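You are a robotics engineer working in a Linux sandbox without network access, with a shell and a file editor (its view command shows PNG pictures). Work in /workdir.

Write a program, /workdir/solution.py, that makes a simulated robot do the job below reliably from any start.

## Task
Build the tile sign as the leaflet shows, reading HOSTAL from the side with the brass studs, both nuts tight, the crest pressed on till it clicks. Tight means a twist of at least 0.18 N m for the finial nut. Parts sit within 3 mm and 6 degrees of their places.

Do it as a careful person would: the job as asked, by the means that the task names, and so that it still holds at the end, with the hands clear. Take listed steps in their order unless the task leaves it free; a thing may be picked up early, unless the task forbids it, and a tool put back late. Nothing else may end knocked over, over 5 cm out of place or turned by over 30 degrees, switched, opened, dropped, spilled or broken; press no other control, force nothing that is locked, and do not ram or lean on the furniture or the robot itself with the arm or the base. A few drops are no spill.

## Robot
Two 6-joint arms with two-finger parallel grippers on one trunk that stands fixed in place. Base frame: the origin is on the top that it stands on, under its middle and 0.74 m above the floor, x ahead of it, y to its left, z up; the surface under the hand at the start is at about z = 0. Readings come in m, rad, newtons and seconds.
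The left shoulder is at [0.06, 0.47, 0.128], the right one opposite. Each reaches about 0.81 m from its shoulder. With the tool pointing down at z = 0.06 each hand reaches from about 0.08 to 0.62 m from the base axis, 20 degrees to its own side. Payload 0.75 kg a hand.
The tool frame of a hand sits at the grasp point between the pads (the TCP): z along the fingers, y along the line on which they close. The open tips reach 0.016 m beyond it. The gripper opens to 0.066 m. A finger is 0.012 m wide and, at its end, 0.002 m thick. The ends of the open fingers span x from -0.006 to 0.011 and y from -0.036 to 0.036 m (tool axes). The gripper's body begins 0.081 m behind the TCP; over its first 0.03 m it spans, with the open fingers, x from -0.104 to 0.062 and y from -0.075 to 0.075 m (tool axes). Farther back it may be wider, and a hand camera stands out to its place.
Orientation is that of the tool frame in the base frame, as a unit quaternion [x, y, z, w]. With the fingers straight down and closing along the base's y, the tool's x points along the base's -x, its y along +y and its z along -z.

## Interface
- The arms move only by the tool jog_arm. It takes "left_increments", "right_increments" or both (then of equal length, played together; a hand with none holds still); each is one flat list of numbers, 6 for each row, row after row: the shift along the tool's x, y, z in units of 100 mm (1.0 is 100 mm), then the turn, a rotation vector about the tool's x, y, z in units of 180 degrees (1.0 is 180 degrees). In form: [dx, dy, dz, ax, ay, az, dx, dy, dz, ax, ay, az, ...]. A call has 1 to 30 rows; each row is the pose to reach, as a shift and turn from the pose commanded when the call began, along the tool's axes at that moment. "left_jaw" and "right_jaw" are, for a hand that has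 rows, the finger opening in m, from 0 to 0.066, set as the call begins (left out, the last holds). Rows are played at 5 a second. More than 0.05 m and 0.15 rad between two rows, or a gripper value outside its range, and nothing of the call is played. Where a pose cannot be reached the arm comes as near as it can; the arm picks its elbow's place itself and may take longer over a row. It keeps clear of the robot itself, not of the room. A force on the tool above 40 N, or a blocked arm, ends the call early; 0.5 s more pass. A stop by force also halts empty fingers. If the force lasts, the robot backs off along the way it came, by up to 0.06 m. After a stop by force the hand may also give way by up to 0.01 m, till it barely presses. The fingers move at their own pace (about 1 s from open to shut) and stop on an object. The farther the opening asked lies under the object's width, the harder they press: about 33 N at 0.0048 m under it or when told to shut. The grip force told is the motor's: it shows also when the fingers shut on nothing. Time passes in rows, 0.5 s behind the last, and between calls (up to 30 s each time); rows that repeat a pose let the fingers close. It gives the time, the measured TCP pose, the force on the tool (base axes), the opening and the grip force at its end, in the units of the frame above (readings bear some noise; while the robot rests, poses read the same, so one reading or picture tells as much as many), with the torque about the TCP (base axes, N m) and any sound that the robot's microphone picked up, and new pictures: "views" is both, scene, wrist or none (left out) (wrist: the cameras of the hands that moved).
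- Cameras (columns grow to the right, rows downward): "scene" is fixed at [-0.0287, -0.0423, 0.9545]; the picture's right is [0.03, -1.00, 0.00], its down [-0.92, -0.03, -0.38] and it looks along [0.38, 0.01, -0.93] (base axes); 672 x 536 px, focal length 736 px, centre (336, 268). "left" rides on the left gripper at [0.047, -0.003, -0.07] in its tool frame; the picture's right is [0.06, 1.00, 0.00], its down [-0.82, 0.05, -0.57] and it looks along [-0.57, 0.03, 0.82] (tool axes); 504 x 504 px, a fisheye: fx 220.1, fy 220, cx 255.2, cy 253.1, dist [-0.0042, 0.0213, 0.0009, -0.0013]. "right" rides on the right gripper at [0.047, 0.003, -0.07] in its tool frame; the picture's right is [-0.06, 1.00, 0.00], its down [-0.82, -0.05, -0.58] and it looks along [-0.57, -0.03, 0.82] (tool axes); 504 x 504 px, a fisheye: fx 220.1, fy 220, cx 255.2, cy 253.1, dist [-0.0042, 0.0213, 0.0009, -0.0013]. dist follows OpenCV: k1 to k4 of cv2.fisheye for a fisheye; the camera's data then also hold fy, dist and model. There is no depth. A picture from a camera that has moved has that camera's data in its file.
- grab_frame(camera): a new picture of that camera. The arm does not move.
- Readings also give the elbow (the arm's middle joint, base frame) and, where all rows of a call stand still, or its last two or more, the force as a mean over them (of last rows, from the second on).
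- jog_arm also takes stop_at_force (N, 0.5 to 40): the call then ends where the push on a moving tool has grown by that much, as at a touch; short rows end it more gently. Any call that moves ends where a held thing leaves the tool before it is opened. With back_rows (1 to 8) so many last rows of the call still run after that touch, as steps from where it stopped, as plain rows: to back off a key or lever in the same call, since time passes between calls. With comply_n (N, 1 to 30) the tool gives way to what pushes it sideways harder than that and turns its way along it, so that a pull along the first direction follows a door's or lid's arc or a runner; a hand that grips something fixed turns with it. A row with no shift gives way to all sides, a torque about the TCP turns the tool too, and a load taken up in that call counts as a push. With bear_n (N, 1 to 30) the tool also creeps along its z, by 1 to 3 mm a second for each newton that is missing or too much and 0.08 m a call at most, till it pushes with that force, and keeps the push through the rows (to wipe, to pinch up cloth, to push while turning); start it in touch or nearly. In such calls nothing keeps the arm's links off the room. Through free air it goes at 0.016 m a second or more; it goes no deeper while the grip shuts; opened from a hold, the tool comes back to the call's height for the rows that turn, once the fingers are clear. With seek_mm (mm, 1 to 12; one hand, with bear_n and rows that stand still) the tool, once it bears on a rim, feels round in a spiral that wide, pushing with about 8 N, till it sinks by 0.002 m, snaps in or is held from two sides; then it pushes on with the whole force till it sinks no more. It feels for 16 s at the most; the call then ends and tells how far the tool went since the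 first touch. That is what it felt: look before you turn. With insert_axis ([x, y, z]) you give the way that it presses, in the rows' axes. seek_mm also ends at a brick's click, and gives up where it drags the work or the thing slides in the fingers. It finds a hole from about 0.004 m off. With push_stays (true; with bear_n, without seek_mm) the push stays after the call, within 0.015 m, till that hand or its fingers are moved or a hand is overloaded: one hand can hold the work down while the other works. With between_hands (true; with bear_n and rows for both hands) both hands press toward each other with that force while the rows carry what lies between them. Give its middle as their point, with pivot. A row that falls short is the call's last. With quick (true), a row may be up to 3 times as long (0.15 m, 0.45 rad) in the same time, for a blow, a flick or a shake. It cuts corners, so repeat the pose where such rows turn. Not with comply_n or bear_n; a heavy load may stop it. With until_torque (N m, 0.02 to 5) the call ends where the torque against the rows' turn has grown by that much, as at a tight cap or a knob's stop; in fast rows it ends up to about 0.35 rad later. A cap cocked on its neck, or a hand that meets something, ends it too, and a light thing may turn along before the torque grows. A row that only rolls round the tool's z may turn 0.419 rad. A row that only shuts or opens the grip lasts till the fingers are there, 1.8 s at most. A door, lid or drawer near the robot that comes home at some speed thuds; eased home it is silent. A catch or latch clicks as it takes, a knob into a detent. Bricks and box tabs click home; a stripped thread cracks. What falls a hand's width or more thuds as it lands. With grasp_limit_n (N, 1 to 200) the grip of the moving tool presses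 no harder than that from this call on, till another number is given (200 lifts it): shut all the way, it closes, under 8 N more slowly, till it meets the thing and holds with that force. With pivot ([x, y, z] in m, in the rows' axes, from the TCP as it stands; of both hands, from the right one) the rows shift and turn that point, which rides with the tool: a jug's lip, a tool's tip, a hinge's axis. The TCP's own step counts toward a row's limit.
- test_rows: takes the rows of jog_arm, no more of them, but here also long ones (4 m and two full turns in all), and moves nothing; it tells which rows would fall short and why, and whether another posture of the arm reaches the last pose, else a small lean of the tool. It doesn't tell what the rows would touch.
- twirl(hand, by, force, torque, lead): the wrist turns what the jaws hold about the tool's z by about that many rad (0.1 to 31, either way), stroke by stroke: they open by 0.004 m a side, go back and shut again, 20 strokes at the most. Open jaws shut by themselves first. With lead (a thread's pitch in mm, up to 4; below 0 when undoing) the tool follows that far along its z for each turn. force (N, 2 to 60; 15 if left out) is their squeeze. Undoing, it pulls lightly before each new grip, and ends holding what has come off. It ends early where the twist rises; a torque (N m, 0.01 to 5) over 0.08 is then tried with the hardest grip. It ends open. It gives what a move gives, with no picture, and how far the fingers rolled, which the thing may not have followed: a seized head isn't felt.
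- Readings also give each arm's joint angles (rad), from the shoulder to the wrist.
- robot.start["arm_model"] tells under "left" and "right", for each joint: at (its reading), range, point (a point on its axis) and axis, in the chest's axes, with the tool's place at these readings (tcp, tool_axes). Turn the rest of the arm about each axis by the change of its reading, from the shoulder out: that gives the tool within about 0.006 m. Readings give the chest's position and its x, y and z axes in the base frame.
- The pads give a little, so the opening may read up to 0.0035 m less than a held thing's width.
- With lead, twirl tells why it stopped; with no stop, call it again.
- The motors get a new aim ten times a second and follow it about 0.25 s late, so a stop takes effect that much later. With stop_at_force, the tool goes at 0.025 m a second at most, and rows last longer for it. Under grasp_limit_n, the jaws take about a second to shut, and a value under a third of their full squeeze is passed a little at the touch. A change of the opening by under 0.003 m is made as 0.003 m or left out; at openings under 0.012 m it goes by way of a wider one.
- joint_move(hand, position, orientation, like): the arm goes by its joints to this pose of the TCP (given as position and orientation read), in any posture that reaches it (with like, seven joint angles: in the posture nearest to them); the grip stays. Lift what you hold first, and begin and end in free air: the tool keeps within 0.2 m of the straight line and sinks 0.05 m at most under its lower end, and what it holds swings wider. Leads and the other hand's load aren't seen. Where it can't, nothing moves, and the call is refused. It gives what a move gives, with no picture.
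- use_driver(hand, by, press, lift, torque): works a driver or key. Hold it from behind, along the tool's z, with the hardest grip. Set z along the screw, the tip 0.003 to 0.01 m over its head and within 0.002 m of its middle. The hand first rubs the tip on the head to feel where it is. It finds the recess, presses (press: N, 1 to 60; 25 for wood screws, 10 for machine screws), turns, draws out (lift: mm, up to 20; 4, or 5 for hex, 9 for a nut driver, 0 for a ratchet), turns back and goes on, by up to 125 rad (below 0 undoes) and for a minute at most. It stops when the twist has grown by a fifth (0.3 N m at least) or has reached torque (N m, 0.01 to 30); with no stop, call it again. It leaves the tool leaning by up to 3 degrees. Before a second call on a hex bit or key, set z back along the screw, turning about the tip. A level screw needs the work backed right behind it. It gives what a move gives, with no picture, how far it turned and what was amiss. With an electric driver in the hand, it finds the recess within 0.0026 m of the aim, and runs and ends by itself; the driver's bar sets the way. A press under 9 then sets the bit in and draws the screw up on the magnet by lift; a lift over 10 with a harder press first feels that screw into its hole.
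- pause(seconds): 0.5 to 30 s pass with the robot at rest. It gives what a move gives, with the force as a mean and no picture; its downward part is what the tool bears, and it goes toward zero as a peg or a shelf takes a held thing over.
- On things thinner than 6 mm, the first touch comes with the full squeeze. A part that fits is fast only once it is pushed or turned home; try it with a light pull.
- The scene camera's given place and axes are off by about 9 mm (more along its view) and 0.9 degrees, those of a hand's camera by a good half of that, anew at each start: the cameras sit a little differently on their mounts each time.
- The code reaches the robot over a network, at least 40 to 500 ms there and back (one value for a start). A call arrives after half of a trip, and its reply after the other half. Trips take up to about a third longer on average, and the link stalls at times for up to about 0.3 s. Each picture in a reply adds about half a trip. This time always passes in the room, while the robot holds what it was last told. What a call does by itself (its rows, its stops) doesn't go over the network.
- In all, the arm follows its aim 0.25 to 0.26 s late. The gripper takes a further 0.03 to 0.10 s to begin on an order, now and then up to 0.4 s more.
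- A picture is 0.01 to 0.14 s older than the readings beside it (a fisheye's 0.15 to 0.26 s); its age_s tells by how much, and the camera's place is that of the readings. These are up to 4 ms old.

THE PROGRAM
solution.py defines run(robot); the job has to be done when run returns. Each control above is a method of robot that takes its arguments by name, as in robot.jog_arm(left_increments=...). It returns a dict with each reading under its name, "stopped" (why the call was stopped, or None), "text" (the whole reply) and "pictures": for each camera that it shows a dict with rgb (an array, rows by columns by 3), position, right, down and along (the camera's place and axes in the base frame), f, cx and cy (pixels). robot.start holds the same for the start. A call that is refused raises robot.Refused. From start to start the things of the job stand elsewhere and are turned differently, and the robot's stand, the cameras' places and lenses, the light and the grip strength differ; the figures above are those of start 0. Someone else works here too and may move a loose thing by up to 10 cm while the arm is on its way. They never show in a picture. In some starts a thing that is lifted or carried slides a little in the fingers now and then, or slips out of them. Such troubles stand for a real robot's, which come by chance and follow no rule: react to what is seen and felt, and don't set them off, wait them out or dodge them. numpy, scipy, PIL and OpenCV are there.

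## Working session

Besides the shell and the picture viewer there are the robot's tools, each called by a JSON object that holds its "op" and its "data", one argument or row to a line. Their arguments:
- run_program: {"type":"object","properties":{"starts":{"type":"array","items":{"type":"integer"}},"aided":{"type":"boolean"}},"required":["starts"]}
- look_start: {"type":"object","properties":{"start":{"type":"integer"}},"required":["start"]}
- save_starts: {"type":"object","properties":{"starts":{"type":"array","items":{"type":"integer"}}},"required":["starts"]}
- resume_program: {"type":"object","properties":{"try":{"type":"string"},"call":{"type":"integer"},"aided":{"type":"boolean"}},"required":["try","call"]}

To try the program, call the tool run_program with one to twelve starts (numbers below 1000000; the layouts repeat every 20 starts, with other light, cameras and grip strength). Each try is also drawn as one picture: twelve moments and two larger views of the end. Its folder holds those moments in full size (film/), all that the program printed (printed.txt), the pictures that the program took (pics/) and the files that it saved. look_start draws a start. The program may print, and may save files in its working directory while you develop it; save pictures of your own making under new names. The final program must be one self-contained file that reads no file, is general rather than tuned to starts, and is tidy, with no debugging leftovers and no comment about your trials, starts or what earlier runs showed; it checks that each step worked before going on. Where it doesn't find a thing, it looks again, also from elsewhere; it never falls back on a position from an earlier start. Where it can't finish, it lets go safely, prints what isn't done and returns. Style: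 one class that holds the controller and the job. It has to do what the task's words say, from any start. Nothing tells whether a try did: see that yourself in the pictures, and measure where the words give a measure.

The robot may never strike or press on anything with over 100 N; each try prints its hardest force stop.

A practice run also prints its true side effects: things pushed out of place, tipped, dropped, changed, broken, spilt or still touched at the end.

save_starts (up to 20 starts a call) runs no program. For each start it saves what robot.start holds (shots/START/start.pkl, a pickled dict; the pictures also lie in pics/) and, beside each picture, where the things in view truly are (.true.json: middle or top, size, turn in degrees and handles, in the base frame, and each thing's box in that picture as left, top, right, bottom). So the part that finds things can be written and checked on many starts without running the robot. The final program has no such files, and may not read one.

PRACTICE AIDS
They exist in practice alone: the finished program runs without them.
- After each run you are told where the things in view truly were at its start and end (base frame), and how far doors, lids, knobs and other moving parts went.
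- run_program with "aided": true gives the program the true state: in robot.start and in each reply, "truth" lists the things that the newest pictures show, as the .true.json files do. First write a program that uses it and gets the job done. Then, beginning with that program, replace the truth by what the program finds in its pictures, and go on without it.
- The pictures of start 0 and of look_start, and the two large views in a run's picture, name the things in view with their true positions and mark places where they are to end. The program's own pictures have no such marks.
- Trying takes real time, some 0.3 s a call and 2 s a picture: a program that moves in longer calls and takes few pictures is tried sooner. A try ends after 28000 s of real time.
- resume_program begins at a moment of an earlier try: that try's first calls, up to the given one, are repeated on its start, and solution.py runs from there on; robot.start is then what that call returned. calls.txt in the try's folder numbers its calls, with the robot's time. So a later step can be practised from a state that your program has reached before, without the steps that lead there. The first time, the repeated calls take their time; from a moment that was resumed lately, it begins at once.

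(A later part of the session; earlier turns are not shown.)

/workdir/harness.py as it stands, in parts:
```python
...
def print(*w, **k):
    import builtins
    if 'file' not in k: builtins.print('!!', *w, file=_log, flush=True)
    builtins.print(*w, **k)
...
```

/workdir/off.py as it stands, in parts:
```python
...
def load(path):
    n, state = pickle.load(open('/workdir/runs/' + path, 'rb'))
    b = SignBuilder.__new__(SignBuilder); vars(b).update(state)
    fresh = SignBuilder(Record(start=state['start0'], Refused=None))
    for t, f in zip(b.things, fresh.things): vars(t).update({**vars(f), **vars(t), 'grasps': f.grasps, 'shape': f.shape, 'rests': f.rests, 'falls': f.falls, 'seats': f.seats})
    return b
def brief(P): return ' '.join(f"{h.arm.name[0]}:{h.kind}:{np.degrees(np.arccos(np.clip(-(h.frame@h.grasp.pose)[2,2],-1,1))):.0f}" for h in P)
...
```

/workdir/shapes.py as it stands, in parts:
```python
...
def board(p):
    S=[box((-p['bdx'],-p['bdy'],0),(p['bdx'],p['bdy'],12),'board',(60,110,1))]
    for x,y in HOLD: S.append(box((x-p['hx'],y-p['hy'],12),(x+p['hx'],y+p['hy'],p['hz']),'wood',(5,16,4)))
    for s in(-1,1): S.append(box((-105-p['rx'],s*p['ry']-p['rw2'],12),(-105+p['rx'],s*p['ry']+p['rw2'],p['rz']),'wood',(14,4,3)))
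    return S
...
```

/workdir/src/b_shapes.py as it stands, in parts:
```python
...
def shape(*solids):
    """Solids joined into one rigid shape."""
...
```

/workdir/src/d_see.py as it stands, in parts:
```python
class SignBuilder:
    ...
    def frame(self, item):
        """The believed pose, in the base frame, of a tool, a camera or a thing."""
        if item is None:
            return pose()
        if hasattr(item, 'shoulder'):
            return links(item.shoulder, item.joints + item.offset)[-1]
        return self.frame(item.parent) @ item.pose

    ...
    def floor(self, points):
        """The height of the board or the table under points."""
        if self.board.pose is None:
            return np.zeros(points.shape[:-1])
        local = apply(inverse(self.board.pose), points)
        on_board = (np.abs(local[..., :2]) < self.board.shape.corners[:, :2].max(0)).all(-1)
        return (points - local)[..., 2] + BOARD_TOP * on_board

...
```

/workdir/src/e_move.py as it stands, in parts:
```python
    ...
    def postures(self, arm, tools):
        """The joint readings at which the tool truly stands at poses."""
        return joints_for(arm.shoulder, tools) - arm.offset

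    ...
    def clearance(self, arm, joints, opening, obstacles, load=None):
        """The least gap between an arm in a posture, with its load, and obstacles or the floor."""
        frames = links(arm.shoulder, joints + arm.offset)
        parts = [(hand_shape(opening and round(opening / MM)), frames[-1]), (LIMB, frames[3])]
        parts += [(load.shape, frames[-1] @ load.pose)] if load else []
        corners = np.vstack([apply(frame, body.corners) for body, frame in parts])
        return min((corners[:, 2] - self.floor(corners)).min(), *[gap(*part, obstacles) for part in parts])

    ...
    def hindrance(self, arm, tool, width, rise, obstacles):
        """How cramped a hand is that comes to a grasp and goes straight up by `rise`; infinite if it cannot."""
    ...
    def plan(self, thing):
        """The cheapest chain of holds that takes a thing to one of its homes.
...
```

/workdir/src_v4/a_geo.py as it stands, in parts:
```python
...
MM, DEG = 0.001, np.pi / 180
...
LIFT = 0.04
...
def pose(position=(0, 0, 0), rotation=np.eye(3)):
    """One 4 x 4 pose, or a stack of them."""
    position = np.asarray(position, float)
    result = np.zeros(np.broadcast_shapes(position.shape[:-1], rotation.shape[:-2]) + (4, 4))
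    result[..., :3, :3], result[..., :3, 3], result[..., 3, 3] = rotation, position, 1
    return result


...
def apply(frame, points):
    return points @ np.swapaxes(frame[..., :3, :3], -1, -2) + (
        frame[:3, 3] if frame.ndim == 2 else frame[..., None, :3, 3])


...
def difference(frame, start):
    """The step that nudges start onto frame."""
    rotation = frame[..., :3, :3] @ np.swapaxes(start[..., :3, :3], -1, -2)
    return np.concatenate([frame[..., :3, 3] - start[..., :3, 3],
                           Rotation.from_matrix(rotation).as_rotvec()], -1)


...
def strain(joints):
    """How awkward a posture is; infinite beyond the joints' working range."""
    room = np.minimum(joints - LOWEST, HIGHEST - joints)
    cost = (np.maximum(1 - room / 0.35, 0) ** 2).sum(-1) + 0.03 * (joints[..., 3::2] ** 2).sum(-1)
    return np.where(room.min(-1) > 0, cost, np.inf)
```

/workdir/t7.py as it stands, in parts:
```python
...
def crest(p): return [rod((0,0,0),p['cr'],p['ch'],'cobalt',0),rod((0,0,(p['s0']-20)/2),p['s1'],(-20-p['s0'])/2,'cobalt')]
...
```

```bash
cd /workdir; sed -n 1,310p src/d_see.py
```

```text
class SignBuilder:
    """The controller and the job.

    A step that goes wrong raises RuntimeError; the part is then looked for and tried anew.
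    """

    def __init__(self, robot):
        self.robot = robot
        self.random = np.random.default_rng(0)
        self.doubt = np.zeros((0, 0))   # covariance of all that the filter estimates
        self.arms = [self.new_arm(name) for name in ('left', 'right')]
        self.robot_body = robot_shape([arm.shoulder for arm in self.arms])
        self.spare_slots = self.new_slots([0] * 7)
        self.views = []
        self.sounds = []
        self.things = []
        either_way = turn(Z, np.array([0, np.pi]))
        self.board = self.new_thing('board', board_shape(), 'board')
        self.leaflet = self.new_thing('leaflet', leaflet_shape(), 'paper')
        self.stand = self.new_thing('stand', stand_shape(), 'sheen')
        self.bar = self.new_thing('bar', bar_shape(), 'sheen', grasps=bar_grasps(), falls=tipped(Y, 180),
                                  homes=pose(END_TOP * MM * Z) @ either_way)
        self.tiles = [self.new_thing(letter, tile_shape(letter), letter, grasps=tile_grasps(), rise=0.09,
                                     rests=tipped(Y, 90, -90), falls=tipped(X, 0, 90, -90),
                                     homes=pose(np.array([[0, (2.5 - slot) * PITCH, RAIL_TOP]]) * MM))
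                      for slot, letter in enumerate(WORD)]
        self.crest = self.new_thing('crest', crest_shape(), 'cobalt', grasps=crest_grasps(),
                                    rests=tipped(Y, 97, 82), falls=tipped(Y, 0), seats=tipped(Y, 97),
                                    homes=pose((END_TOP + BAR_THICK + STEM_END) * MM * Z) @ either_way)
        self.nuts = [self.new_thing(name, nut_shape(), 'brass', grasps=nut_grasps(),
                                    rests=tipped(Y, 0, 116), seats=tipped(Y, 0, 35, 116))
                     for name in ('first nut', 'second nut')]
        self.take_readings(robot.start)
        for arm in self.arms:
            self.seat_camera(arm, robot.start['pictures'][arm.name]['rgb'])

    # ------------------------------------------------------------------------ what is believed

    def new_slots(self, spread):
        """Makes room in the filter for quantities with this uncertainty."""
        known = len(self.doubt)
        self.doubt = np.pad(self.doubt, (0, len(spread)))
        self.doubt[known:, known:] = np.diag(np.square(spread))
        return np.arange(known, len(self.doubt))

    def new_arm(self, name):
        start = self.robot.start
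        model, picture = start['arm_model'][name], start['pictures'][name]
        mirror = model['axis'][0][2]
        arm = Record(name=name, parent=None, side=-mirror, signs=np.array([mirror, 1, 1, mirror, 1, mirror]),
                     shoulder=np.add(start['chest position'], model['point'][1]),
                     slots=self.new_slots([0.03] * 6), offset=np.zeros(6), joints=None, opening=0,
                     aim=None, width=0, droop=np.zeros(6), heading=np.zeros(6), synced=False, holding=None)
        tool = read_pose(start, name)
        axes = Rotation.from_matrix(np.column_stack([picture[key] for key in ('right', 'down', 'along')]))
        lens = Record(focus=np.array([picture['f'], picture['fy']]), terms=picture['dist'],
                      centre=np.array([picture['cx'], picture['cy']]) - 0.5)
        arm.camera = Record(parent=arm, pose=inverse(tool) @ pose(picture['position'], axes.as_matrix()),
                            slots=self.new_slots([2.5 * MM] * 3 + [0.5 * DEG] * 3 + [0.3]),
                            lens=lens, gain=np.ones(3), bloom=0.4)
        return arm

    def new_thing(self, name, body, paint, **traits):
        """A thing to keep track of.

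        It is found in one of its rests or, once it has tumbled, its falls, and may be set down
        in its seats. Its homes are its right poses on the stand, entered from `rise` above.
        """
        thing = Record(name=name, shape=body, paint=paint, rests=tipped(Y, 0), falls=tipped(Y), seats=tipped(Y),
                       grasps=(), homes=None, rise=LIFT, parent=None, pose=None, slots=self.new_slots([0] * 6),
                       samples=0, support=0.0, doubted=0, tumbled=False, brought=False, fitted=False)
        vars(thing).update(traits)
        self.things.append(thing)
        return thing

    def known(self):
        return [thing for thing in self.things
                if thing.pose is not None and (thing.parent is not self.stand or self.stand.pose is not None)]

    def frame(self, item):
        """The believed pose, in the base frame, of a tool, a camera or a thing."""
        if item is None:
            return pose()
        if hasattr(item, 'shoulder'):
            return links(item.shoulder, item.joints + item.offset)[-1]
        return self.frame(item.parent) @ item.pose

    def sensitivity(self, item):
        """The twist, about the base's origin, that each filter slot gives an item."""
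        if item is None:
            return np.zeros((6, len(self.doubt)))
        twists = self.sensitivity(item.parent)
        if hasattr(item, 'shoulder'):
            for slot, (axis, _), frame in zip(item.slots, CHAIN, links(item.shoulder, item.joints + item.offset)):
                spin = frame[:3, :3] @ axis
                twists[:, slot] = np.r_[np.cross(frame[:3, 3], spin), spin]
        else:
            axes = self.frame(item.parent)[:3, :3]
            twists[:3, item.slots[:6]] = np.hstack([axes, np.cross(self.frame(item)[:3, 3], axes.T).T])
            twists[3:, item.slots[3:6]] = axes
        return twists

    def put(self, thing, parent, frame, shift_mm, turn_deg):
        """Believes from now on that the thing rides on the parent, at about this base-frame pose."""
        thing.parent, thing.pose = parent, inverse(self.frame(parent)) @ frame
        self.doubt[thing.slots] = self.doubt[:, thing.slots] = 0
        self.unsettle(thing, shift_mm, turn_deg)

    def unsettle(self, thing, shift_mm, turn_deg):
        """Allows for a small move of the thing, along and about its parent's axes."""
        spread = np.r_[np.ones(3) * shift_mm * MM, np.ones(3) * turn_deg * DEG]
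        self.doubt[thing.slots, thing.slots] += spread ** 2

    def loosen(self, thing, shift_mm):
        """Allows for a resting thing's slide by that much, and for a matching turn."""
        size = np.linalg.norm(np.ptp(thing.shape.corners, axis=0)) / 3
        rock = 0.02 if thing is self.stand else 1 if thing.tumbled else 0.3
        self.unsettle(thing, shift_mm * np.array([1, 1, rock]), shift_mm * MM / size / DEG * np.array([rock, rock, 1]))

    def lose(self, thing, reason):
        """Gives up a thing's place and the step at hand; a part may now lie any way up."""
        thing.pose, thing.tumbled = None, thing is not self.stand
        raise RuntimeError(reason)

    def take_readings(self, reply):
        for arm in self.arms:
            joints = joints_for(arm.shoulder, read_pose(reply, arm.name))
            if arm.joints is not None:
                travel = np.abs(joints - arm.joints).sum()
                self.doubt[arm.slots, arm.slots] += 0.003 ** 2 * travel + min(travel, 0.0007) ** 2
            arm.joints, arm.opening = joints, reply[arm.name + '_opening']
        self.sounds.append(reply.get('heard') or '')
        return reply

    def other(self, arm):
        return self.arms[arm is self.arms[0]]

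    def floor(self, points):
        """The height of the board or the table under points."""
        if self.board.pose is None:
            return np.zeros(points.shape[:-1])
        local = apply(inverse(self.board.pose), points)
        on_board = (np.abs(local[..., :2]) < self.board.shape.corners[:, :2].max(0)).all(-1)
        return (points - local)[..., 2] + BOARD_TOP * on_board

    def arm_parts(self, arm):
        """The hand, forearm and upper arm as (shape, pose) pairs."""
        frames = links(arm.shoulder, arm.joints + arm.offset)
        return [(hand_shape(round(arm.opening / MM)), frames[-1]), (LIMB, frames[3]), (LIMB, frames[2])]

    def scene(self, view, without=None):
        """All that a view may show, as (shape, pose) pairs."""
        return [(thing.shape, self.frame(thing)) for thing in self.known() if thing is not without] + view.robot

    # --------------------------------------------------------------------------------- seeing

    def seat_camera(self, arm, image):
        """Shifts a camera's believed place to where the open fingers' outline best parts dark from light."""
        camera, edges = arm.camera, self.finger_edges(arm)
        light = cv2.GaussianBlur(np.log(image.sum(2, dtype=np.float32) + 30), (0, 0), 1.5)
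        points, best = apply(inverse(self.frame(camera)), edges.points), np.zeros(3)
        for spread, count in ((6, 5000), (1.5, 500)):
            shifts = best + self.random.normal(size=(count, 3)) * spread * MM * (1, 1, 1.6)
            pixels = project(camera.lens, points - shifts[:, None])
            inner, outer = (sample(light, pixels + side * edges.normals) for side in (-3, 3))
            best = shifts[np.tanh(2 * (outer - inner)).sum(1).argmax()]
        camera.pose = camera.pose @ pose(best)

    def look(self, arm):
        """Takes a picture with a hand's camera and corrects all beliefs by it."""
        picture, camera = self.robot.grab_frame(camera=arm.name)['pictures'][arm.name], arm.camera
        view = Record(arm=arm, camera=camera, image=picture['rgb'].astype(np.float32))
        if arm.holding is None and arm.opening > 0.05:
            view.free = np.ones(view.image.shape[:2], np.float32)
            self.refine(view, lambda: self.finger_edges(arm))
        view.robot = [(self.robot_body, pose())] + self.arm_parts(arm)[:1] + self.arm_parts(self.other(arm))
        _, paint, colour = self.render(view)
        view.free = self.open_area(view, paint)
        board = (paint == PAINT['board']) & (view.free[1::3, 1::3] > 0)
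        if board.sum() > 300:
            camera.gain = np.median(colour[board] / (view.image[1::3, 1::3][board] + 1), axis=0)
        view.image *= camera.gain.astype(np.float32)
        anchor = None
        if self.board.pose is not None:
            for thing in self.known():
                self.unsettle(thing, 0.05, 0.02)
            self.judge(self.refine(view, lambda: self.thing_edges(view, self.known())))
            anchor = self.board
        view.camera = Record(parent=anchor, pose=inverse(self.frame(anchor)) @ self.frame(camera),
                             slots=self.spare_slots, lens=camera.lens, bloom=camera.bloom)
        self.views = self.views[-11:] + [view]
        for thing in self.known():
            if thing is self.stand or hasattr(thing.parent, 'shoulder'):
                self.track(thing, view)
        return view

    def colours_at(self, thing, points_mm, view):
        """The colours that a view shows at points of a thing, and which of the points are in sight."""
        camera = self.frame(view.camera)
        lines = apply(self.frame(thing), points_mm * MM) - camera[:3, 3]
        pixels = project(view.camera.lens, lines @ camera[:3, :3])
        unhidden = cast(self.scene(view), camera[:3, 3], unit(lines))[0] > np.linalg.norm(lines, axis=1) - 5 * MM
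        return sample(view.image, pixels), unhidden & (sample(view.free, pixels) > 0.99)

    def heed_studs(self, views):
        """Turns the belief about the stand round if the brass studs show on its back; tells whether that is clear.

        Each place in sight where a stud could be has a vote.
        """
        spots = np.array([(x + dx, y + dy, 8.5) for x in (-BRASS_OUT, BRASS_OUT) for y in BRASS_ROW
                          for dx, dy in itertools.product((-1.5, 0, 1.5), repeat=2)])
        votes = 0
        for view in views:
            colours, shown = self.colours_at(self.stand, spots, view)
            brassy = tint(colours)[:, :2].sum(1).reshape(2, 3, -1).max(2)
            front, back = (np.clip((brassy - 0.09) / 0.04, -1, 1) * shown.reshape(2, 3, -1).all(2)).sum(1)
            votes += front - back
        if votes < 0:
            self.put(self.stand, self.board, self.frame(self.stand) @ turn(Z, np.pi), 0, 0)
        return abs(votes) > 4

    def read_print(self, tile, view):
        """How much better a tile's print matches as believed than upside down; zero if it does not show."""
        rows, columns = np.mgrid[11:65, 11:40].reshape(2, -1)
        found, shown = self.colours_at(tile, np.column_stack([np.full(len(rows), -4), 25 - columns, rows]), view)
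        line = (inverse(self.frame(tile)) @ self.frame(view.camera))[:3, 3] - 38 * MM * Z
        if shown.mean() < 0.5 or -line[0] < 1.3 * line @ line:
            return 0
        face = tile_print(tile.name)
        colours = np.log(np.add(20, [found, face[rows, columns], face[75 - rows, 50 - columns]]))
        seen, *prints = (colours[:, shown] - colours[:, shown].mean(1, keepdims=True)).reshape(3, -1)
        (upright, flipped), *_ = np.linalg.lstsq(np.transpose(prints), seen, rcond=None)
        if upright + flipped < 0.3 or np.corrcoef(seen, np.dot((upright, flipped), prints))[0, 1] < 0.65:
            return 0
        return 1.5 * np.clip((upright - flipped) / (upright + flipped), -1, 1)

    def heed_print(self, tile, views):
        """Adds up what views show of a tile's print; if that is below zero, turns the belief upside down."""
        upright = sum(self.read_print(tile, view) for view in views)
        if upright < 0:
            self.put(tile, tile.parent, self.frame(tile) @ pose(75 * MM * Z) @ turn(X, np.pi), 1, 1)
        return upright

    def track(self, thing, view):
        """Fits a thing more widely where its edges no longer show as expected: it may have slid.

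        The stand's dark edges show poorly and are easily taken for shadows, so it is slower to follow.
        """
        clear_view = thing.parent is self.other(view.arm)
        samples, support = (100, 0.5) if thing is self.stand else (25, 0.9 if clear_view else 0.7)
        for spread in (3, 6, 12):
            if thing.samples < samples or thing.support > support:
                break
            wanted, doubt = max(thing.support + min(0.15, 0.4 * (1 - thing.support)), 0.6), self.doubt.copy()
            beliefs = [(item, dict(vars(item))) for item in (*self.things, *self.arms, *(a.camera for a in self.arms))]
            if thing.parent is self.board:
                self.loosen(thing, spread)
            else:
                self.unsettle(thing, spread * np.array([1, 0.1, 1]), spread * np.array([0.1, 1.5, 0.1]))
            self.judge(self.fit_alone(thing, view))
            if thing.support < wanted or thing.samples < samples:
                self.doubt = doubt
                for item, belief in beliefs:
                    vars(item).update(belief)

    def expect(self, thing, share):
        """Gives up a thing's place if less than a share of its edges showed in the last picture.

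        Glare may hide edges too, so less is asked of a thing that has been looked for anew.
        """
        if thing.samples >= 25 and thing.support < share / (1 + thing.doubted):
            thing.doubted += 1
            self.lose(thing, f'the {thing.name} is not where it was seen')

    def render(self, view, without=None):
        """What every third pixel should show: depth, paint and colour."""
        rows, columns = np.indices(view.image.shape[:2])[:, 1::3, 1::3]
        lines = sight_lines(view.camera.lens, np.column_stack([columns.ravel(), rows.ravel()]))
        eye = self.frame(view.camera)
        layers = cast(self.scene(view, without), eye[:3, 3], lines @ eye[:3, :3].T)
        return [layer.reshape(rows.shape + layer.shape[1:]) for layer in layers]

    @staticmethod
    def open_area(view, paint):
        """The pixels within the lens's circle that do not show the robot."""
        height, width = view.image.shape[:2]
        free = cv2.erode((paint != PAINT['unknown']).astype(np.float32), np.ones((3, 3)))
        rows, columns = np.indices((height, width))
        return cv2.resize(free, (width, height), interpolation=cv2.INTER_NEAREST) * (
            np.hypot(rows - height / 2, columns - width / 2) < 0.484 * width)

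    def in_picture(self, camera, points, tangents):
        """Pixels of edge points, and the edges' normals there."""
        to_camera = inverse(self.frame(camera))
        pixels = project(camera.lens, apply(to_camera, points))
        along = unit(project(camera.lens, apply(to_camera, points + 1e-4 * tangents)) - pixels)
        return pixels, along[:, ::-1] * (-1, 1)

    def finger_edges(self, arm):
        """The open fingers' outline, which tells how the camera sits on the hand."""
        points, tangents = [], []
        for side, (start, end, shares) in itertools.product((-1, 1), FINGER_OUTLINE):
            start, end = (np.array([start, end]) * MM + Y * arm.opening / 2) * (1, side, 1)
            points.append(start + shares[:, None] * (end - start))
            tangents.append(np.tile(side * unit(end - start), (len(shares), 1)))
        tool = self.frame(arm)
        points = apply(tool, np.vstack(points))
        pixels, normals = self.in_picture(arm.camera, points, np.vstack(tangents) @ tool[:3, :3].T)
        return Record(owners=[arm], owner=np.zeros(len(points), int), points=points, pixels=pixels,
                      normals=normals, steps=np.tile((70.0, 60, 50), (len(points), 1)), hues=np.zeros(3), glow=0)
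```

```bash
cd /workdir; sed -n 310,600p src/d_see.py
```

```text
                      normals=normals, steps=np.tile((70.0, 60, 50), (len(points), 1)), hues=np.zeros(3), glow=0)

    def thing_edges(self, view, things):
        """Samples of the things' edges that should show, each with its expected step in colour."""
        camera, scene = self.frame(view.camera), self.scene(view)
        eye = camera[:3, 3]
        edges = np.vstack([thing.shape.edges @ frame[:3, :3].T + np.outer((1, 0, 0, 0), frame[:3, 3])
                           for thing, frame in zip(things, map(self.frame, things))])
        owner = np.repeat(np.arange(len(things)), [len(thing.shape.edges) for thing in things])
        facing = np.einsum('nkc,nc->nk', edges[:, 2:], eye - edges[:, 0]) > 0
        sharp = (edges[:, 2] * edges[:, 3]).sum(1) < 0.6
        kept = np.flatnonzero((facing[:, 0] != facing[:, 1]) | (facing[:, 0] & sharp))
        pixels, normals = self.in_picture(view.camera, edges[kept, 0], edges[kept, 1])
        shown = sample(view.free, pixels) > 0.99
        lines = edges[kept[shown], 0] - eye
        shown[shown] = cast(scene, eye, unit(lines))[0] > np.linalg.norm(lines, axis=1) - 0.4 * MM
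        kept, pixels, normals = kept[shown], pixels[shown], normals[shown]
        cells = np.column_stack([pixels // 2.5, np.arctan2(*normals.T) % np.pi // 0.8, owner[kept]])
        apart = np.unique(cells, axis=0, return_index=True)[1]
        kept, pixels, normals = kept[apart], pixels[apart], normals[apart]
        beside = pixels + np.array([-1.6, -0.35, 0.35, 1.6])[:, None, None] * normals
        _, paint, colour = cast(scene, eye, sight_lines(view.camera.lens, beside.reshape(-1, 2)) @ camera[:3, :3].T)
        colour = colour.reshape(4, -1, 3)
        outer, step, other = np.linalg.norm(np.diff(colour, axis=0), axis=2)
        clean = (step > 22) & (outer + other < 0.5 * step) & (paint.reshape(4, -1) != PAINT['unknown']).all(0)
        behind, ahead = colour[1:3, clean]
        return Record(owners=things, owner=owner[kept[clean]], points=edges[kept[clean], 0], pixels=pixels[clean],
                      normals=normals[clean], steps=ahead - behind, hues=unit(ahead + behind),
                      glow=(behind - ahead).sum(1) / (behind + ahead).sum(1))

    def edge_slopes(self, camera, edges):
        """How each filter slot moves each edge sample along its normal, in pixels."""
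        frame = self.frame(camera)
        local = apply(inverse(frame), edges.points)
        moved = project(camera.lens, local + 1e-6 * frame[:3, None, :3])
        pull = ((moved - edges.pixels) * edges.normals).sum(-1).T / 1e-6
        wrench = np.hstack([pull, np.cross(edges.points, pull)])
        slopes = -wrench @ self.sensitivity(camera)
        for index, owner in enumerate(edges.owners):
            slopes[edges.owner == index] += wrench[edges.owner == index] @ self.sensitivity(owner)
        slopes[:, camera.slots[6]] = edges.glow
        return slopes

    def refine(self, view, expected_edges):
        """An iterated, robust Kalman update by the edges of one picture, searched ever more narrowly."""
        camera, total = view.camera, np.zeros(len(self.doubt))
        posterior = self.doubt
        for narrowing in 0.6 ** np.arange(9):
            edges = expected_edges()
            edges.fitting = edges.visible = np.zeros(len(edges.owner), bool)
            if len(edges.owner) < 8:
                break
            slopes = self.edge_slopes(camera, edges)
            spread = np.sqrt(np.maximum(((slopes @ self.doubt) * slopes).sum(1), 0))
            reach = np.maximum(np.minimum(3 * spread, 70) * narrowing, 2.5)
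            offsets, found, edges.visible = search_edges(view.image, view.free, edges, reach)
            offsets = offsets - camera.bloom * edges.glow + slopes @ total
            trust = found * np.minimum(1, 50 / np.bincount(edges.owner)[edges.owner]) / (0.16 * reach) ** 2
            estimate = total
            for width in (0.7, 0.5, 0.35, 0.25, 0.25):
                weights = trust / (1 + ((offsets - slopes @ estimate) / (width * reach)) ** 2) ** 2
                weighted = slopes.T * weights
                posterior = np.linalg.solve(np.eye(len(total)) + self.doubt @ weighted @ slopes, self.doubt)
                estimate = posterior @ weighted @ offsets
            edges.fitting = found & (np.abs(offsets - slopes @ estimate) < 0.9)
            step, total = estimate - total, estimate
            self.correct(step, camera)
            if reach.max() < 4 and np.abs(slopes @ step).max() < 0.7:
                break
        self.doubt = (posterior + posterior.T) / 2
        return edges

    def correct(self, step, camera):
        for arm in self.arms:
            arm.offset = arm.offset + step[arm.slots]
        cameras = {id(each): each for each in (camera, self.arms[0].camera, self.arms[1].camera)}.values()
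        for each in cameras:
            each.bloom += step[each.slots[6]]
        for item in [*self.known(), *cameras]:
            item.pose = nudge(item.pose, step[item.slots[:6]])

    @staticmethod
    def judge(edges):
        """Notes for each thing how many edge samples should show, and what share of them does."""
        for index, thing in enumerate(edges.owners):
            showing = (edges.fitting | edges.visible)[edges.owner == index]
            thing.samples, thing.support = len(showing), showing.sum() / max(len(showing), 1)

    # -------------------------------------------------------------------------------- finding

    def evidence(self, view, thing):
        """For each of a thing's paints and each pixel: how much better it explains the pixel than other things do."""
        tints, (depth, paint, _) = tint(view.image), self.render(view, without=thing)
        enlarge = functools.partial(cv2.resize, dsize=view.free.shape[::-1], interpolation=cv2.INTER_NEAREST)
        explained = np.ones_like(view.free)
        for letter in WORD.replace(thing.name, '') if thing.name in WORD else ():
            explained = np.minimum(explained, misfit(tints, PAINT[letter]) + 0.02)
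        for index in np.unique(paint):
            around = enlarge(cv2.dilate((paint == index).astype(np.uint8), np.ones((3, 3)))) > 0
            explained = np.where(around, np.minimum(explained, misfit(tints, index)), explained)
        usable = view.free * enlarge((paint != PAINT['room']).astype(np.uint8))
        paints = np.unique(thing.shape.skin[:, 7]).astype(int)
        own = np.array([misfit(tints, index) for index in paints])
        gains = usable * np.clip(2 * (explained - own) / (explained + own + 0.02), -0.5, 1)
        return Record(gains=gains.astype(np.float16), layer=np.searchsorted(paints, range(len(PAINTS))),
                      usable=usable > 0, depth=enlarge(depth.astype(np.float32)),
                      camera=self.frame(view.camera), lens=view.camera.lens)

    @staticmethod
    def merit(skin, frames, clues):
        """For each pose: the evidence summed over the skin in view, and the amount of that skin."""
        points, paints = apply(frames, skin[:, :3]), skin[:, 7].astype(int)
        normals = skin[:, 3:6] @ np.swapaxes(frames[:, :3, :3], 1, 2)
        total = seen = 0
        for clue in clues:
            lines = points - clue.camera[:3, 3]
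            depth = np.sqrt(np.einsum('nkc,nkc->nk', lines, lines))
            pixels = project(clue.lens, lines @ clue.camera[:3, :3]).round().astype(int)
            column, row = np.moveaxis(pixels.clip(0, len(clue.usable) - 1), -1, 0)
            weight = np.maximum(-np.einsum('nkc,nkc->nk', lines, normals) / depth, 0) / np.maximum(depth, 0.15)
            weight *= clue.usable[row, column] & (clue.depth[row, column] > depth - 0.01)
            total, seen = total + (weight * clue.gains[clue.layer[paints], row, column]).sum(1), seen + weight.sum(1)
        return total, seen

    def place_board(self):
        """Believes the board to lie where its outline takes in most of the table's paler pixels."""
        self.board.pose, spots, gains = None, [], []
        for view in self.views:
            camera = self.frame(view.camera)
            rows, columns = 5 * np.argwhere(self.evidence(view, self.board).usable[::5, ::5]).T
            lines = sight_lines(view.camera.lens, np.column_stack([columns, rows])) @ camera[:3, :3].T
            spots.append(camera[:3, 3] + lines * (BOARD_TOP - camera[2, 3]) / lines[:, 2:])
            redness = tint(view.image[rows, columns])[:, :2].sum(1)
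            pale, red = np.percentile(redness, (20, 90))
            gains.append(np.clip(1 - 2 * (redness - pale) / (red - pale), -1, 1))
        spots, gains, half = np.vstack(spots), np.concatenate(gains), self.board.shape.corners[:, :2].max(0)
        best = pose(0.35 * X)
        for spread in np.geomspace(0.1, 0.005, 6):
            frames = np.r_[[best], nudge(best, self.random.normal(size=(150, 6)) * spread * (0.5, 1, 0, 0, 0, 0.7))]
            best = max(frames, key=lambda frame: (np.abs(apply(inverse(frame), spots)[:, :2]) < half).all(1) @ gains)
        self.put(self.board, None, best, (30, 30, 0.3), (0.1, 0.1, 5))

    def resting(self, thing, frames):
        """The poses lowered or raised onto the board or the table, the bar's onto its rests."""
        corners = apply(frames, thing.shape.corners[::1 + len(thing.shape.corners) // 250])
        lift = (self.floor(corners) - corners[..., 2]).max(1)
        if thing is self.bar:
            lift += 10 * MM * (np.abs(apply(inverse(self.board.pose), frames[:, :3, 3])[:, 0] + 0.105) < 0.025)
        return pose(np.outer(lift, Z)) @ frames

    def sightings(self, paint, clues, count):
        """Sight lines, as eyes and directions, drawn at random from the pixels that show a paint."""
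        found = [np.r_[0.3 * X + Z, -Z, 1e-6]]
        for clue in clues:
            gains = clue.gains[clue.layer[paint]].astype(np.float32)
            rows, columns = 2 * np.argwhere(cv2.blur(gains, (3, 3))[::2, ::2] > 0.2).T
            lines = sight_lines(clue.lens, np.column_stack([columns, rows])) @ clue.camera[:3, :3].T
            found.append(np.column_stack([np.tile(clue.camera[:3, 3], (len(lines), 1)), lines,
                                          np.maximum(gains[rows, columns], 0) ** 3 * (lines[:, 2] < -0.2)]))
        found = np.vstack(found)
        return np.split(self.random.choice(found[:, :6], count, p=found[:, 6] / found[:, 6].sum()), 2, axis=1)

    def search(self, thing, rest, clues, lean=0):
        """The pose that the pictures' colours favour, among those that rest in a given way or lean from it."""
        skin = thing.shape.skin
        skin = skin[(skin[:, 7] != PAINT['cream']) & (skin[:, 3:6] @ rest[2, :3] > -0.5 - lean)]
        skin = self.random.choice(skin, 250, p=skin[:, 6] / skin[:, 6].sum())
        upper = skin[skin[:, 3:6] @ rest[2, :3] > -0.5, 7].astype(int)
        paint = PAINT[thing.paint] if PAINT[thing.paint] in upper else np.bincount(upper).argmax()
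        eyes, lines = self.sightings(paint, clues, 800)
        swing = 0.3 if thing is self.leaflet else np.pi
        size = np.linalg.norm(np.ptp(apply(rest, thing.shape.corners), axis=0)[:2]) / 3
        frames = pose(0.3 * X) @ turn(Z, self.random.uniform(-swing, swing, len(lines))) @ rest
        frames = self.resting(thing, nudge(frames, self.random.normal(size=(800, 6)) * lean * (0, 0, 0, 0.5, 0.5, 0)))
        spots = apply(frames, self.random.choice(skin[skin[:, 7] == paint, None, :3], len(lines)))[:, 0]
        frames[:, :3, 3] += eyes + lines * (spots[:, 2:] - eyes[:, 2:]) / lines[:, 2:] - spots
        frames, centre = self.resting(thing, frames), pose(thing.shape.skin[:, :3].mean(0))
        for spread in np.geomspace(0.005 + size / 5, MM, 9 + 9 * lean):
            best = frames[np.argsort(-self.merit(skin, frames, clues)[0])[:12]]
            steps = self.random.normal(size=(120, 6)) * spread * (1, 1, lean / 2, lean / size, lean / size, 1 / size)
            moved = nudge(np.tile(best, (10, 1, 1)) @ centre, steps) @ inverse(centre)
            frames = self.resting(thing, moved)
            frames[:, 2, 3] += lean * np.maximum(moved - frames, 0)[:, 2, 3]
            frames = np.vstack([best, frames])
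        return frames[np.argmax(self.merit(skin, frames, clues)[0])]

    def colour_match(self, thing, frame, clues):
        """How well the pictures show the thing's telling colours at a pose, from -0.5 to 1."""
        skin = thing.shape.skin
        skin = skin[np.isin(skin[:, 7], (PAINT[thing.paint], PAINT['clay']))]
        total, seen = self.merit(skin, frame[None], clues)
        return total[0] / (seen[0] + 0.1 * len(skin))

    def fit_alone(self, thing, view):
        """Fits one thing's edges in a kept view."""
        kept = view.camera.pose
        self.doubt[self.spare_slots] = self.doubt[:, self.spare_slots] = 0
        self.doubt[self.spare_slots[:6], self.spare_slots[:6]] = np.repeat((0.7 * MM, 0.1 * DEG), 3) ** 2
        edges = self.refine(view, lambda: self.thing_edges(view, [thing]))
        view.camera.pose = kept
        return edges

    def try_pose(self, thing, frame, views):
        """Fits the thing's edges in kept views, from a pose on; gives the samples that fit, and all."""
        self.put(thing, self.board, frame, 0, 0)
        self.loosen(thing, 15 if thing is self.leaflet else 4)
        fitting = []
        for view in views * 2:
            self.loosen(thing, 3 if thing is self.leaflet else 0.8)
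            fitting.append(self.fit_alone(thing, view).fitting)
        fitting = np.concatenate(fitting[len(views):])
        return fitting.sum(), len(fitting)

    def proposals(self, thing, clues):
        """Groups of poses that the colours suggest: a part's home, a tile's likeliest holder, then anywhere.

        What a fruitless group covers in the pictures is left out of the next search.
        """
        if thing.brought and self.stand.pose is not None:
            yield self.frame(self.stand) @ pose(np.outer((0, 5 * MM), Z)) @ thing.homes[0]
        if thing.name in WORD:
            holders = [self.board.pose @ pose((x * MM, y * MM, BOARD_TOP)) @ turn(Z, yaw)
                       for x, y in HOLDERS for yaw in (0, np.pi)]
            yield [max(holders, key=lambda frame: self.colour_match(thing, frame, clues))]
        for _ in range(3):
            frames = []
            for rest, lean in itertools.product(thing.rests + thing.falls * thing.tumbled, range(1 + thing.tumbled)):
                frame = self.search(thing, rest, clues, lean)
                centre = pose(apply(frame, thing.shape.skin[:, :3].mean(0)))
                twins = 8 if thing.paint == 'brass' and rest[2, 2] < 0 else 2
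                frames += list(centre @ turn(Z, np.arange(twins) * 2 * np.pi / twins) @ inverse(centre) @ frame)
            yield frames
            clues = [self.without_patch(clue, apply(frames[0], thing.shape.points)) for clue in clues]

    @staticmethod
    def without_patch(clue, points):
        """The evidence with the neighbourhood of some points blanked."""
        kept = np.ones(clue.usable.shape, np.uint8)
        for pixel in project(clue.lens, apply(inverse(clue.camera), points)).round().astype(int):
            cv2.circle(kept, pixel.tolist(), 10, 0, -1)
        return Record(**{**vars(clue), 'gains': clue.gains * kept})

    def likeliest(self, thing, views):
        """Of the poses that the colours propose, the one whose edges fit best; None if none fits well."""
        thing.parent, thing.pose, results = self.board, None, []
        clues = [self.evidence(view, thing) for view in views]
        for frames in self.proposals(thing, clues):
            for frame in frames:
                if self.colour_match(thing, frame, clues) > 0.05:
                    shown = [self.merit(thing.shape.skin, frame[None], [clue])[1][0] for clue in clues]
                    fitting, samples = self.try_pose(thing, frame, [views[k] for k in np.argsort(shown)[::-1][:4]])
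                    match = self.colour_match(thing, self.frame(thing), clues)
                    if match > 0.08 and match * (fitting - 0.4 * samples - 8) > 3:
                        results.append(((fitting - 0.3 * samples) * match ** 0.5, self.frame(thing)))
            thing.pose = None
            if results:
                return max(results, key=lambda result: result[0])[1]
        return None

    def find(self, thing, views):
        """Searches pictures for a thing that stands or lies somewhere; tells whether it was found."""
        frame = self.likeliest(thing, views)
        if frame is None:
            return False
        self.put(thing, self.board, frame, 0, 0)
        if thing is self.stand and not self.heed_studs(views):
            thing.pose = None
            return False
        if thing.name in WORD and self.heed_print(thing, views) < 0:
            thing.tumbled = True
        frame = self.frame(thing)
        self.put(thing, self.stand if self.engaged(thing, frame) else self.board, frame, 0, 0)
        self.loosen(thing, 2)
        return True

    def nearest_home(self, part, frame):
        """The home, in the stand's frame, that is turned most like a pose."""
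        turned = (inverse(self.frame(self.stand)) @ frame)[:3, :3]
        return max(part.homes, key=lambda home: (home[:3, :3] * turned).sum())

    def engaged(self, part, frame):
        """Whether a part in this pose sits in its home, or straight over it on its way in."""
        if not part.brought or self.stand.pose is None:
            return False
        home = self.frame(self.stand) @ self.nearest_home(part, frame)
        apart = difference(frame, home)
        return np.linalg.norm(apart[:2]) < 4 * MM and -4 * MM < apart[2] < part.rise / 2 and (
            frame[:3, 2] @ home[:3, 2] > 0.98 and (part.paint == 'brass' or abs(apart[5]) < 0.2))
```

```bash
cd /workdir; cat off.py; cat harness.py; cat mk.sh; cat show.sh
```

```text
# offline access to a checkpoint: from off import *; b = load('025_start27/ck_first_nut.pkl')
import sys, os
src = ''.join(open(f'/workdir/src/{n}.py').read() for n in ('a_geo','b_shapes','c_grasps','d_see','e_move','f_job'))
exec(compile(src, 'solution', 'exec')); exec(open('/workdir/devlib.py').read())
def load(path):
    n, state = pickle.load(open('/workdir/runs/' + path, 'rb'))
    b = SignBuilder.__new__(SignBuilder); vars(b).update(state)
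    fresh = SignBuilder(Record(start=state['start0'], Refused=None))
    for t, f in zip(b.things, fresh.things): vars(t).update({**vars(f), **vars(t), 'grasps': f.grasps, 'shape': f.shape, 'rests': f.rests, 'falls': f.falls, 'seats': f.seats})
    return b
def brief(P): return ' '.join(f"{h.arm.name[0]}:{h.kind}:{np.degrees(np.arccos(np.clip(-(h.frame@h.grasp.pose)[2,2],-1,1))):.0f}" for h in P)
def picture(run, call):
    f = sorted(glob.glob(f'/workdir/runs/{run}/pics/*.json'), key=lambda f: int(f.split('/')[-1].split('_')[0]))[2 + call]; d = json.load(open(f))
    d['rgb'] = cv2.imread(f[:-4] + 'png')[:, :, ::-1].copy()
    return f.split('_')[-1][:-5], d
def campose(p): return pose(p['position'], Rotation.from_matrix(np.column_stack([p[k] for k in ('right', 'down', 'along')])).as_matrix())
def feed(b, run, call, opening=None):
    name, p = picture(run, call); arm = b.arms[name == 'right']
    mount = inverse(read_pose(b.start0, name)) @ campose(b.start0['pictures'][name])
    joints = joints_for(arm.shoulder, campose(p) @ inverse(mount))
    travel = np.abs(joints - arm.joints).sum(); b.doubt[arm.slots, arm.slots] += 0.003 ** 2 * travel + 1e-6
    arm.joints = joints
    if opening is not None: arm.opening = opening
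    b.robot = Record(grab_frame=lambda camera: dict(pictures={camera: p}))
    return b.look(arm)
def look_calls(run):
    import re
    return {int(m[2]): int(m[1]) for m in re.finditer(r'#(\d+) look(\d+)', open(f'/workdir/runs/{run}/log.txt').read())}


# ======================================================================== development harness
import pickle, sys, time, json, glob, os, traceback
exec(open('/workdir/devlib.py').read())
np.set_printoptions(suppress=True, precision=1, linewidth=200)
CFG = json.load(open('/workdir/cfg.json'))
_log = open('log.txt', 'w')
def log(*w): print(*w, file=_log, flush=True)

def print(*w, **k):
    import builtins
    if 'file' not in k: builtins.print('!!', *w, file=_log, flush=True)
    builtins.print(*w, **k)
cv2.setNumThreads(1)
import ctypes
    for _f in ('scipy_openblas_set_num_threads64_', 'scipy_openblas_set_num_threads', 'openblas_set_num_threads64_', 'openblas_set_num_threads'):
        try: getattr(ctypes.CDLL(_l), _f)(1)
        except AttributeError: pass

class Counting:
    def __init__(self, robot, n=0):
        self._r, self.n, self.start, self.Refused, self.clock = robot, n, robot.start, robot.Refused, 0
    def __getattr__(self, name):
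        def call(**kw):
            self.n += 1
            try: r = getattr(self._r, name)(**kw)
            except self.Refused as e:
                log('   REFUSED', name, e); raise
            self.clock = r.get('clock', self.clock); self.last = r
            keys = {k: v for k, v in r.items() if not k.startswith(('left_', 'right_', 'chest', 'pictures', 'text', 'clock', 'taken', 'truth', 'left joints', 'right joints', 'stopped ', 'stops so')) and v}
            if keys: log(f'   #{self.n} **', name, keys)
            return r
        return call

class Dev(SignBuilder):
    shots = 0
    def try_pose(self, thing, frame, views):
        r = super().try_pose(thing, frame, views)
        log('      find', thing.name, self.frame(thing)[:3, 3] / MM, np.round(self.frame(thing)[2, :3], 2).tolist(), *r)
        return r
    def find_board(self): self.stage('board', super().find_board)
    def survey(self, wanted):
        sup = super().survey
        return self.stage('survey', lambda: sup(wanted)) if wanted is self.things else sup(wanted)
    def install(self, part, fit):
        sup = super().install
        self.stage(part.name, lambda: sup(part, fit))
    def judge(self, E):
        if self.E is None: self.E = E
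        SignBuilder.judge(E)
        if len(E.owners) == 1 and E.owners[0] is not self.board: log(f'      refit {E.owners[0].support:.2f}/{E.owners[0].samples}')
    def rel(self, thing):
        if self.stand.pose is None or thing.pose is None: return ''
        d = difference(inverse(self.frame(self.stand)) @ self.frame(thing), pose())
        return f'{thing.name}@{d[:3] / MM}{d[3:] / DEG}'
    def look(self, arm):
        self.E = None
        view = super().look(arm); self.shots += 1
        held = [a.holding for a in self.arms if a.holding]
        log(f'   #{self.robot.n} look{self.shots} {arm.name[0]}', ' '.join(f'{t.name[:5]}:{t.support*100:.0f}/{t.samples}' for t in self.known() if t.samples > 15 and t is not self.leaflet and (t.support < .6 or t in held or t is self.stand or t is getattr(self, 'focus', None))), *map(self.rel, held or [t for t in [getattr(self, 'focus', None)] if t and t.parent is self.stand]))
        os.makedirs('looks', exist_ok=True)
        if self.E is not None: cv2.imwrite(f'looks/{self.shots:03d}.jpg', draw(view, self.E)[:760], [1, 85])
        self.E = None
        return view
    def reach(self, arm, tool, *a, **k):
        before = self.frame(arm); reply = super().reach(arm, tool, *a, **k)
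        d = difference(self.frame(arm), tool); p = np.array([0, 0, .06, 1])
        if not self.quiet: log(f'   #{self.robot.n} reach {arm.name[0]} by{(tool - before)[:3, 3] / MM} err{d[:3] / MM}{d[3:] / DEG} F{np.array(reply[arm.name + "_wrist_force"])}')
        return reply
    quiet = False
    def creep(self, arm, tool, points, *a, **k):
        self.quiet = True
        try: reply = super().creep(arm, tool, points, *a, **k)
        finally: self.quiet = False
        log(f'   #{self.robot.n} creep {arm.name[0]} to{self.miss(arm, tool, points).ravel() / MM} {difference(self.frame(arm), tool)[3:] / DEG} F{np.array(reply[arm.name + "_wrist_force"])}')
        return reply
    def travel(self, arm, goal):
        reply = super().travel(arm, goal)
        log(f'   #{self.robot.n} travel {arm.name[0]} to{self.frame(arm)[:3, 3] / MM} q{np.round(goal / DEG)} droop{arm.droop * 1000}')
        return reply
    def roll(self, arm, angle, **k):
        reply = super().roll(arm, angle, **k)
        log(f'   #{self.robot.n} roll {arm.name[0]} {angle:.2f} -> {arm.joints[5]:.3f} T{reply[arm.name + "_wrist_torque"][2]}')
        return reply
    drops = None
    def jog(self, arm, rows, **o):
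        """practice only: lets a held part fall at a chosen move"""
        if self.drops is None: self.drops = dict(CFG.get('drops', {}).get(os.getcwd().split('start')[-1], {}))
        t = arm.holding
        if t and t.parent is arm and t.name in self.drops and len(rows) > 3 and not o:
            self.drops[t.name] -= 1
            if self.drops[t.name] <= 0:
                k = max(int(len(rows) * (1 + self.drops.pop(t.name))), 1)
                super().jog(arm, rows[:k]); log('   DROP', t.name, self.frame(t)[:3, 3] / MM)
                self.robot.jog_arm(**{arm.name + '_increments': [0] * 12, arm.name + '_jaw': min(arm.opening + 0.008, 0.066)})
                return super().jog(arm, np.array([arm.aim] * 3), **{arm.name + '_jaw': 0.0})
        return super().jog(arm, rows, **o)
    def set_jaws(self, arm, opening, *a):
        reply = super().set_jaws(arm, opening, *a)
        log(f'   #{self.robot.n} jaws {arm.name[0]} {opening / MM:.1f} -> {arm.opening / MM:.1f} {reply[arm.name + "_grip_force"]}N')
        return reply
    def plan(self, thing, *a):
        P = super().plan(thing, *a); self.focus = thing
        log('  plan', thing.name, ' '.join(f"{h.arm.name[0]}:{h.kind}:{np.degrees(np.arccos(np.clip(-(h.frame@h.grasp.pose)[2,2],-1,1))):.0f}" for h in P))
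        return P
    def stage(self, name, step):
        if name in self.passed: return
        state = {k: v for k, v in vars(self).items() if k not in ('robot', 'E')}; state['views'] = []
        if CFG.get('save') and name not in ('survey', 'board'): pickle.dump((self.robot.n, state), open(f'ck_{name.replace(" ", "_")}.pkl', 'wb'))
        if name == CFG.get('stop'): raise KeyboardInterrupt
        log(f'== {name} at call {self.robot.n} clock {self.robot.clock} real {time.time() - self.t0:.0f}')
        result = step(); self.passed.append(name)
        return result

def run(robot):
    if CFG.get('resume'):
        n, state = pickle.load(open('/workdir/runs/' + CFG['resume'], 'rb'))
        b = Dev.__new__(Dev); vars(b).update(state); b.robot = Counting(robot, n)
        fresh = Dev(Counting(Record(start=state['start0'], Refused=None)))
        for t, f in zip(b.things, fresh.things): vars(t).update({**vars(f), **vars(t), 'grasps': f.grasps, 'shape': f.shape, 'rests': f.rests, 'falls': f.falls, 'seats': f.seats})
        if 'board' not in b.passed: b.passed.append('board')
    else:
        b = Dev(Counting(robot)); b.passed = []; b.start0 = robot.start
    b.t0 = time.time()
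    try: exec(open('/workdir/' + CFG['probe']).read(), {**globals(), 'b': b}) if CFG.get('probe') else b.build()
    except KeyboardInterrupt: pass
    except Exception: log(traceback.format_exc()); print(traceback.format_exc()[-300:])
    log('end', *[b.rel(t) for t in b.things[3:]])
    print('calls', b.robot.n, 'looks', b.shots, 'real', round(time.time() - b.t0))
#!/bin/bash
# usage: mk.sh '{"stop":"O","save":1}'  |  mk.sh final
cd /workdir
cat src/a_geo.py src/b_shapes.py src/c_grasps.py src/d_see.py src/e_move.py src/f_job.py > solution.py
if [ "$1" != final ]; then cat harness.py >> solution.py; echo "${1:-{\}}" > cfg.json; fi
python -c "import ast;ast.parse(open('solution.py').read())"
#!/bin/bash
# show.sh run from [to]  : log from stage 'from' up to stage 'to'
sed -n "/^== $2/,/^== ${3:-zzz}/p" /workdir/runs/$1/log.txt | sed 's/  */ /g; s/\[ /[/g; s/ \]/]/g' | cut -c1-${W:-170}
```

```bash
cd /workdir; W=200 ./show.sh 040_start146 'crest at' | head -60; echo ------; W=200 ./show.sh 040_start108 'crest at' | head -60
```

```text
== crest at call 824 clock 1354.8 real 1103
!! crest: no chain of grasps takes the crest to its place
 #827 jaws l 66.0 -> 66.0 0.0N
 #828 jaws r 66.0 -> 66.0 0.1N
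!! crest: no chain of grasps takes the crest to its place
 #831 jaws l 66.0 -> 66.0 0.1N
 #832 jaws r 66.0 -> 66.0 0.0N
!! crest: no chain of grasps takes the crest to its place
 #835 jaws l 66.0 -> 66.0 0.0N
 #836 jaws r 66.0 -> 66.0 0.1N
!! crest: no chain of grasps takes the crest to its place
 #839 jaws l 66.0 -> 66.0 0.0N
 #840 jaws r 66.0 -> 66.0 0.0N
!! crest: no chain of grasps takes the crest to its place
 #843 jaws l 66.0 -> 66.0 0.0N
 #844 jaws r 66.0 -> 66.0 0.1N
!! crest: no chain of grasps takes the crest to its place
 #847 jaws l 66.0 -> 66.0 0.1N
 #848 jaws r 66.0 -> 66.0 0.1N
!! crest: no chain of grasps takes the crest to its place
 #851 jaws l 66.0 -> 66.0 0.0N
 #852 jaws r 66.0 -> 66.0 0.0N
!! crest: no chain of grasps takes the crest to its place
 #855 jaws l 66.0 -> 66.0 0.1N
 #856 jaws r 66.0 -> 66.0 0.0N
!! crest: no chain of grasps takes the crest to its place
!! Stopped, as the crest could not be fitted. Not fitted: crest.
 #859 jaws l 66.0 -> 66.0 0.1N
 #860 jaws r 66.0 -> 66.0 0.1N
 #861 travel l to[215.5 363.5 254.] q[-35. -31. 115. 0. 97. -36.] droop[3. 1.1 6.3 -0.9 2.3 -4.8]
end bar@[0.5 1.1 90.4][-0.8 -0.3 -179.9] H@[-0.6 140.5 15.1][0.2 0.5 0.2] O@[-0.4 84.6 14.7][0.8 0.4 -1.2] S@[-0.6 27.6 14.8][0.3 0.4 -0.9] T@[-0.8 -28.5 14.5][0.2 1.2 0.5] A@[-0.8 -83.9 14.2][-0. 0.6
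!! calls 861 looks 177 real 1129
------
== crest at call 694 clock 1216.3 real 1024
!! crest: no chain of grasps takes the crest to its place
 #697 jaws l 66.0 -> 65.9 0.0N
 #698 jaws r 66.0 -> 65.9 0.0N
!! crest: no chain of grasps takes the crest to its place
 #701 jaws l 66.0 -> 65.9 0.1N
 #702 jaws r 66.0 -> 65.9 0.1N
!! crest: no chain of grasps takes the crest to its place
 #705 jaws l 66.0 -> 65.9 0.0N
 #706 jaws r 66.0 -> 65.9 0.0N
!! crest: no chain of grasps takes the crest to its place
 #709 jaws l 66.0 -> 65.9 0.1N
 #710 jaws r 66.0 -> 65.9 0.1N
!! crest: no chain of grasps takes the crest to its place
 #713 jaws l 66.0 -> 65.9 0.1N
 #714 jaws r 66.0 -> 65.9 0.0N
!! crest: no chain of grasps takes the crest to its place
 #717 jaws l 66.0 -> 65.9 0.1N
 #718 jaws r 66.0 -> 65.9 0.0N
!! crest: no chain of grasps takes the crest to its place
 #721 jaws l 66.0 -> 65.9 0.0N
 #722 jaws r 66.0 -> 65.9 0.1N
!! crest: no chain of grasps takes the crest to its place
 #725 jaws l 66.0 -> 65.9 0.1N
 #726 jaws r 66.0 -> 65.9 0.1N
!! crest: no chain of grasps takes the crest to its place
!! Stopped, as the crest could not be fitted. Not fitted: crest.
 #729 jaws l 66.0 -> 65.9 0.0N
 #730 jaws r 66.0 -> 65.9 0.1N
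 #732 travel r to[214.2 -360.4 254.] q[36. -31. 114. -2. 95. 36.] droop[3.5 -2. 8.4 0.7 -0.2 -8.]
end bar@[-0.2 0.2 90.9][-0. -0.5 0.1] H@[0.3 140.3 14.9][0.1 -0.3 0.] O@[1.1 84.8 14.6][-0.1 -0. -0.2] S@[0.2 27.4 14.9][-0. -0.1 -0.4] T@[1.7 -27.8 14.6][0.1 -0.4 -0.5] A@[0.1 -83.7 14.9][-0.1 -0. 0.
!! calls 732 looks 164 real 1050
```

```bash
cd /workdir; cat > /tmp/a.py <<'E'
import sys; sys.path.insert(0,'/workdir')
from off import *
np.set_printoptions(suppress=True, precision=2, linewidth=200)
for run in ('040_start146','040_start108', '040_start107','040_start109'):
    b = load(run+'/ck_crest.pkl')
    f = b.frame(b.crest)
    print(run, f[:3,3]/MM, f[2,:3], 'tumbled', b.crest.tumbled, 'supp', b.crest.support, b.crest.samples)
    print(' lowest', apply(f, b.crest.shape.corners)[:,2].min()/MM, 'floor', b.floor(f[None,:3,3])/MM, 'board', difference(b.board.pose, pose())[:3]/MM, difference(b.board.pose, pose())[3:]/DEG)
    obstacles = b.obstacles(without=b.crest)
    for arm in b.arms:
        ok = []
        for g in b.crest.grasps:
            tool = f @ g.pose
            s = strain(b.postures(arm, tool))
            if s < np.inf and tool[2,2] < -0.3:
                h = b.hindrance(arm, tool, g.width, LIFT, obstacles)
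                cl = b.clearance(arm, b.postures(arm, tool), min(g.width+0.018, 0.066), obstacles)
                ok.append((round(np.degrees(np.arccos(-tool[2,2]))), round(s,1), round(h,1), round(cl/MM,1)))
        print(' ', arm.name, sorted(ok)[:14])
    try: print(brief(b.plan(b.crest)))
    except RuntimeError as e: print(e)
E
python /tmp/a.py
```

```text
040_start146 [479.06 126.77  22.25] [-0.99  0.14 -0.1 ] tumbled False supp 0.6363636363636364 33
 lowest 11.664811446008716 floor [12.99] board [350.48  47.94   0.79] [-0.07 -0.13  2.71]Traceback (most recent call last):
  File "/tmp/a.py", line 18, in <module>
    ok.append((round(np.degrees(np.arccos(-tool[2,2]))), round(s,1), round(h,1), round(cl/MM,1)))
                                                         ~~~~~^^^^^
TypeError: type numpy.ndarray doesn't define __round__ method
```

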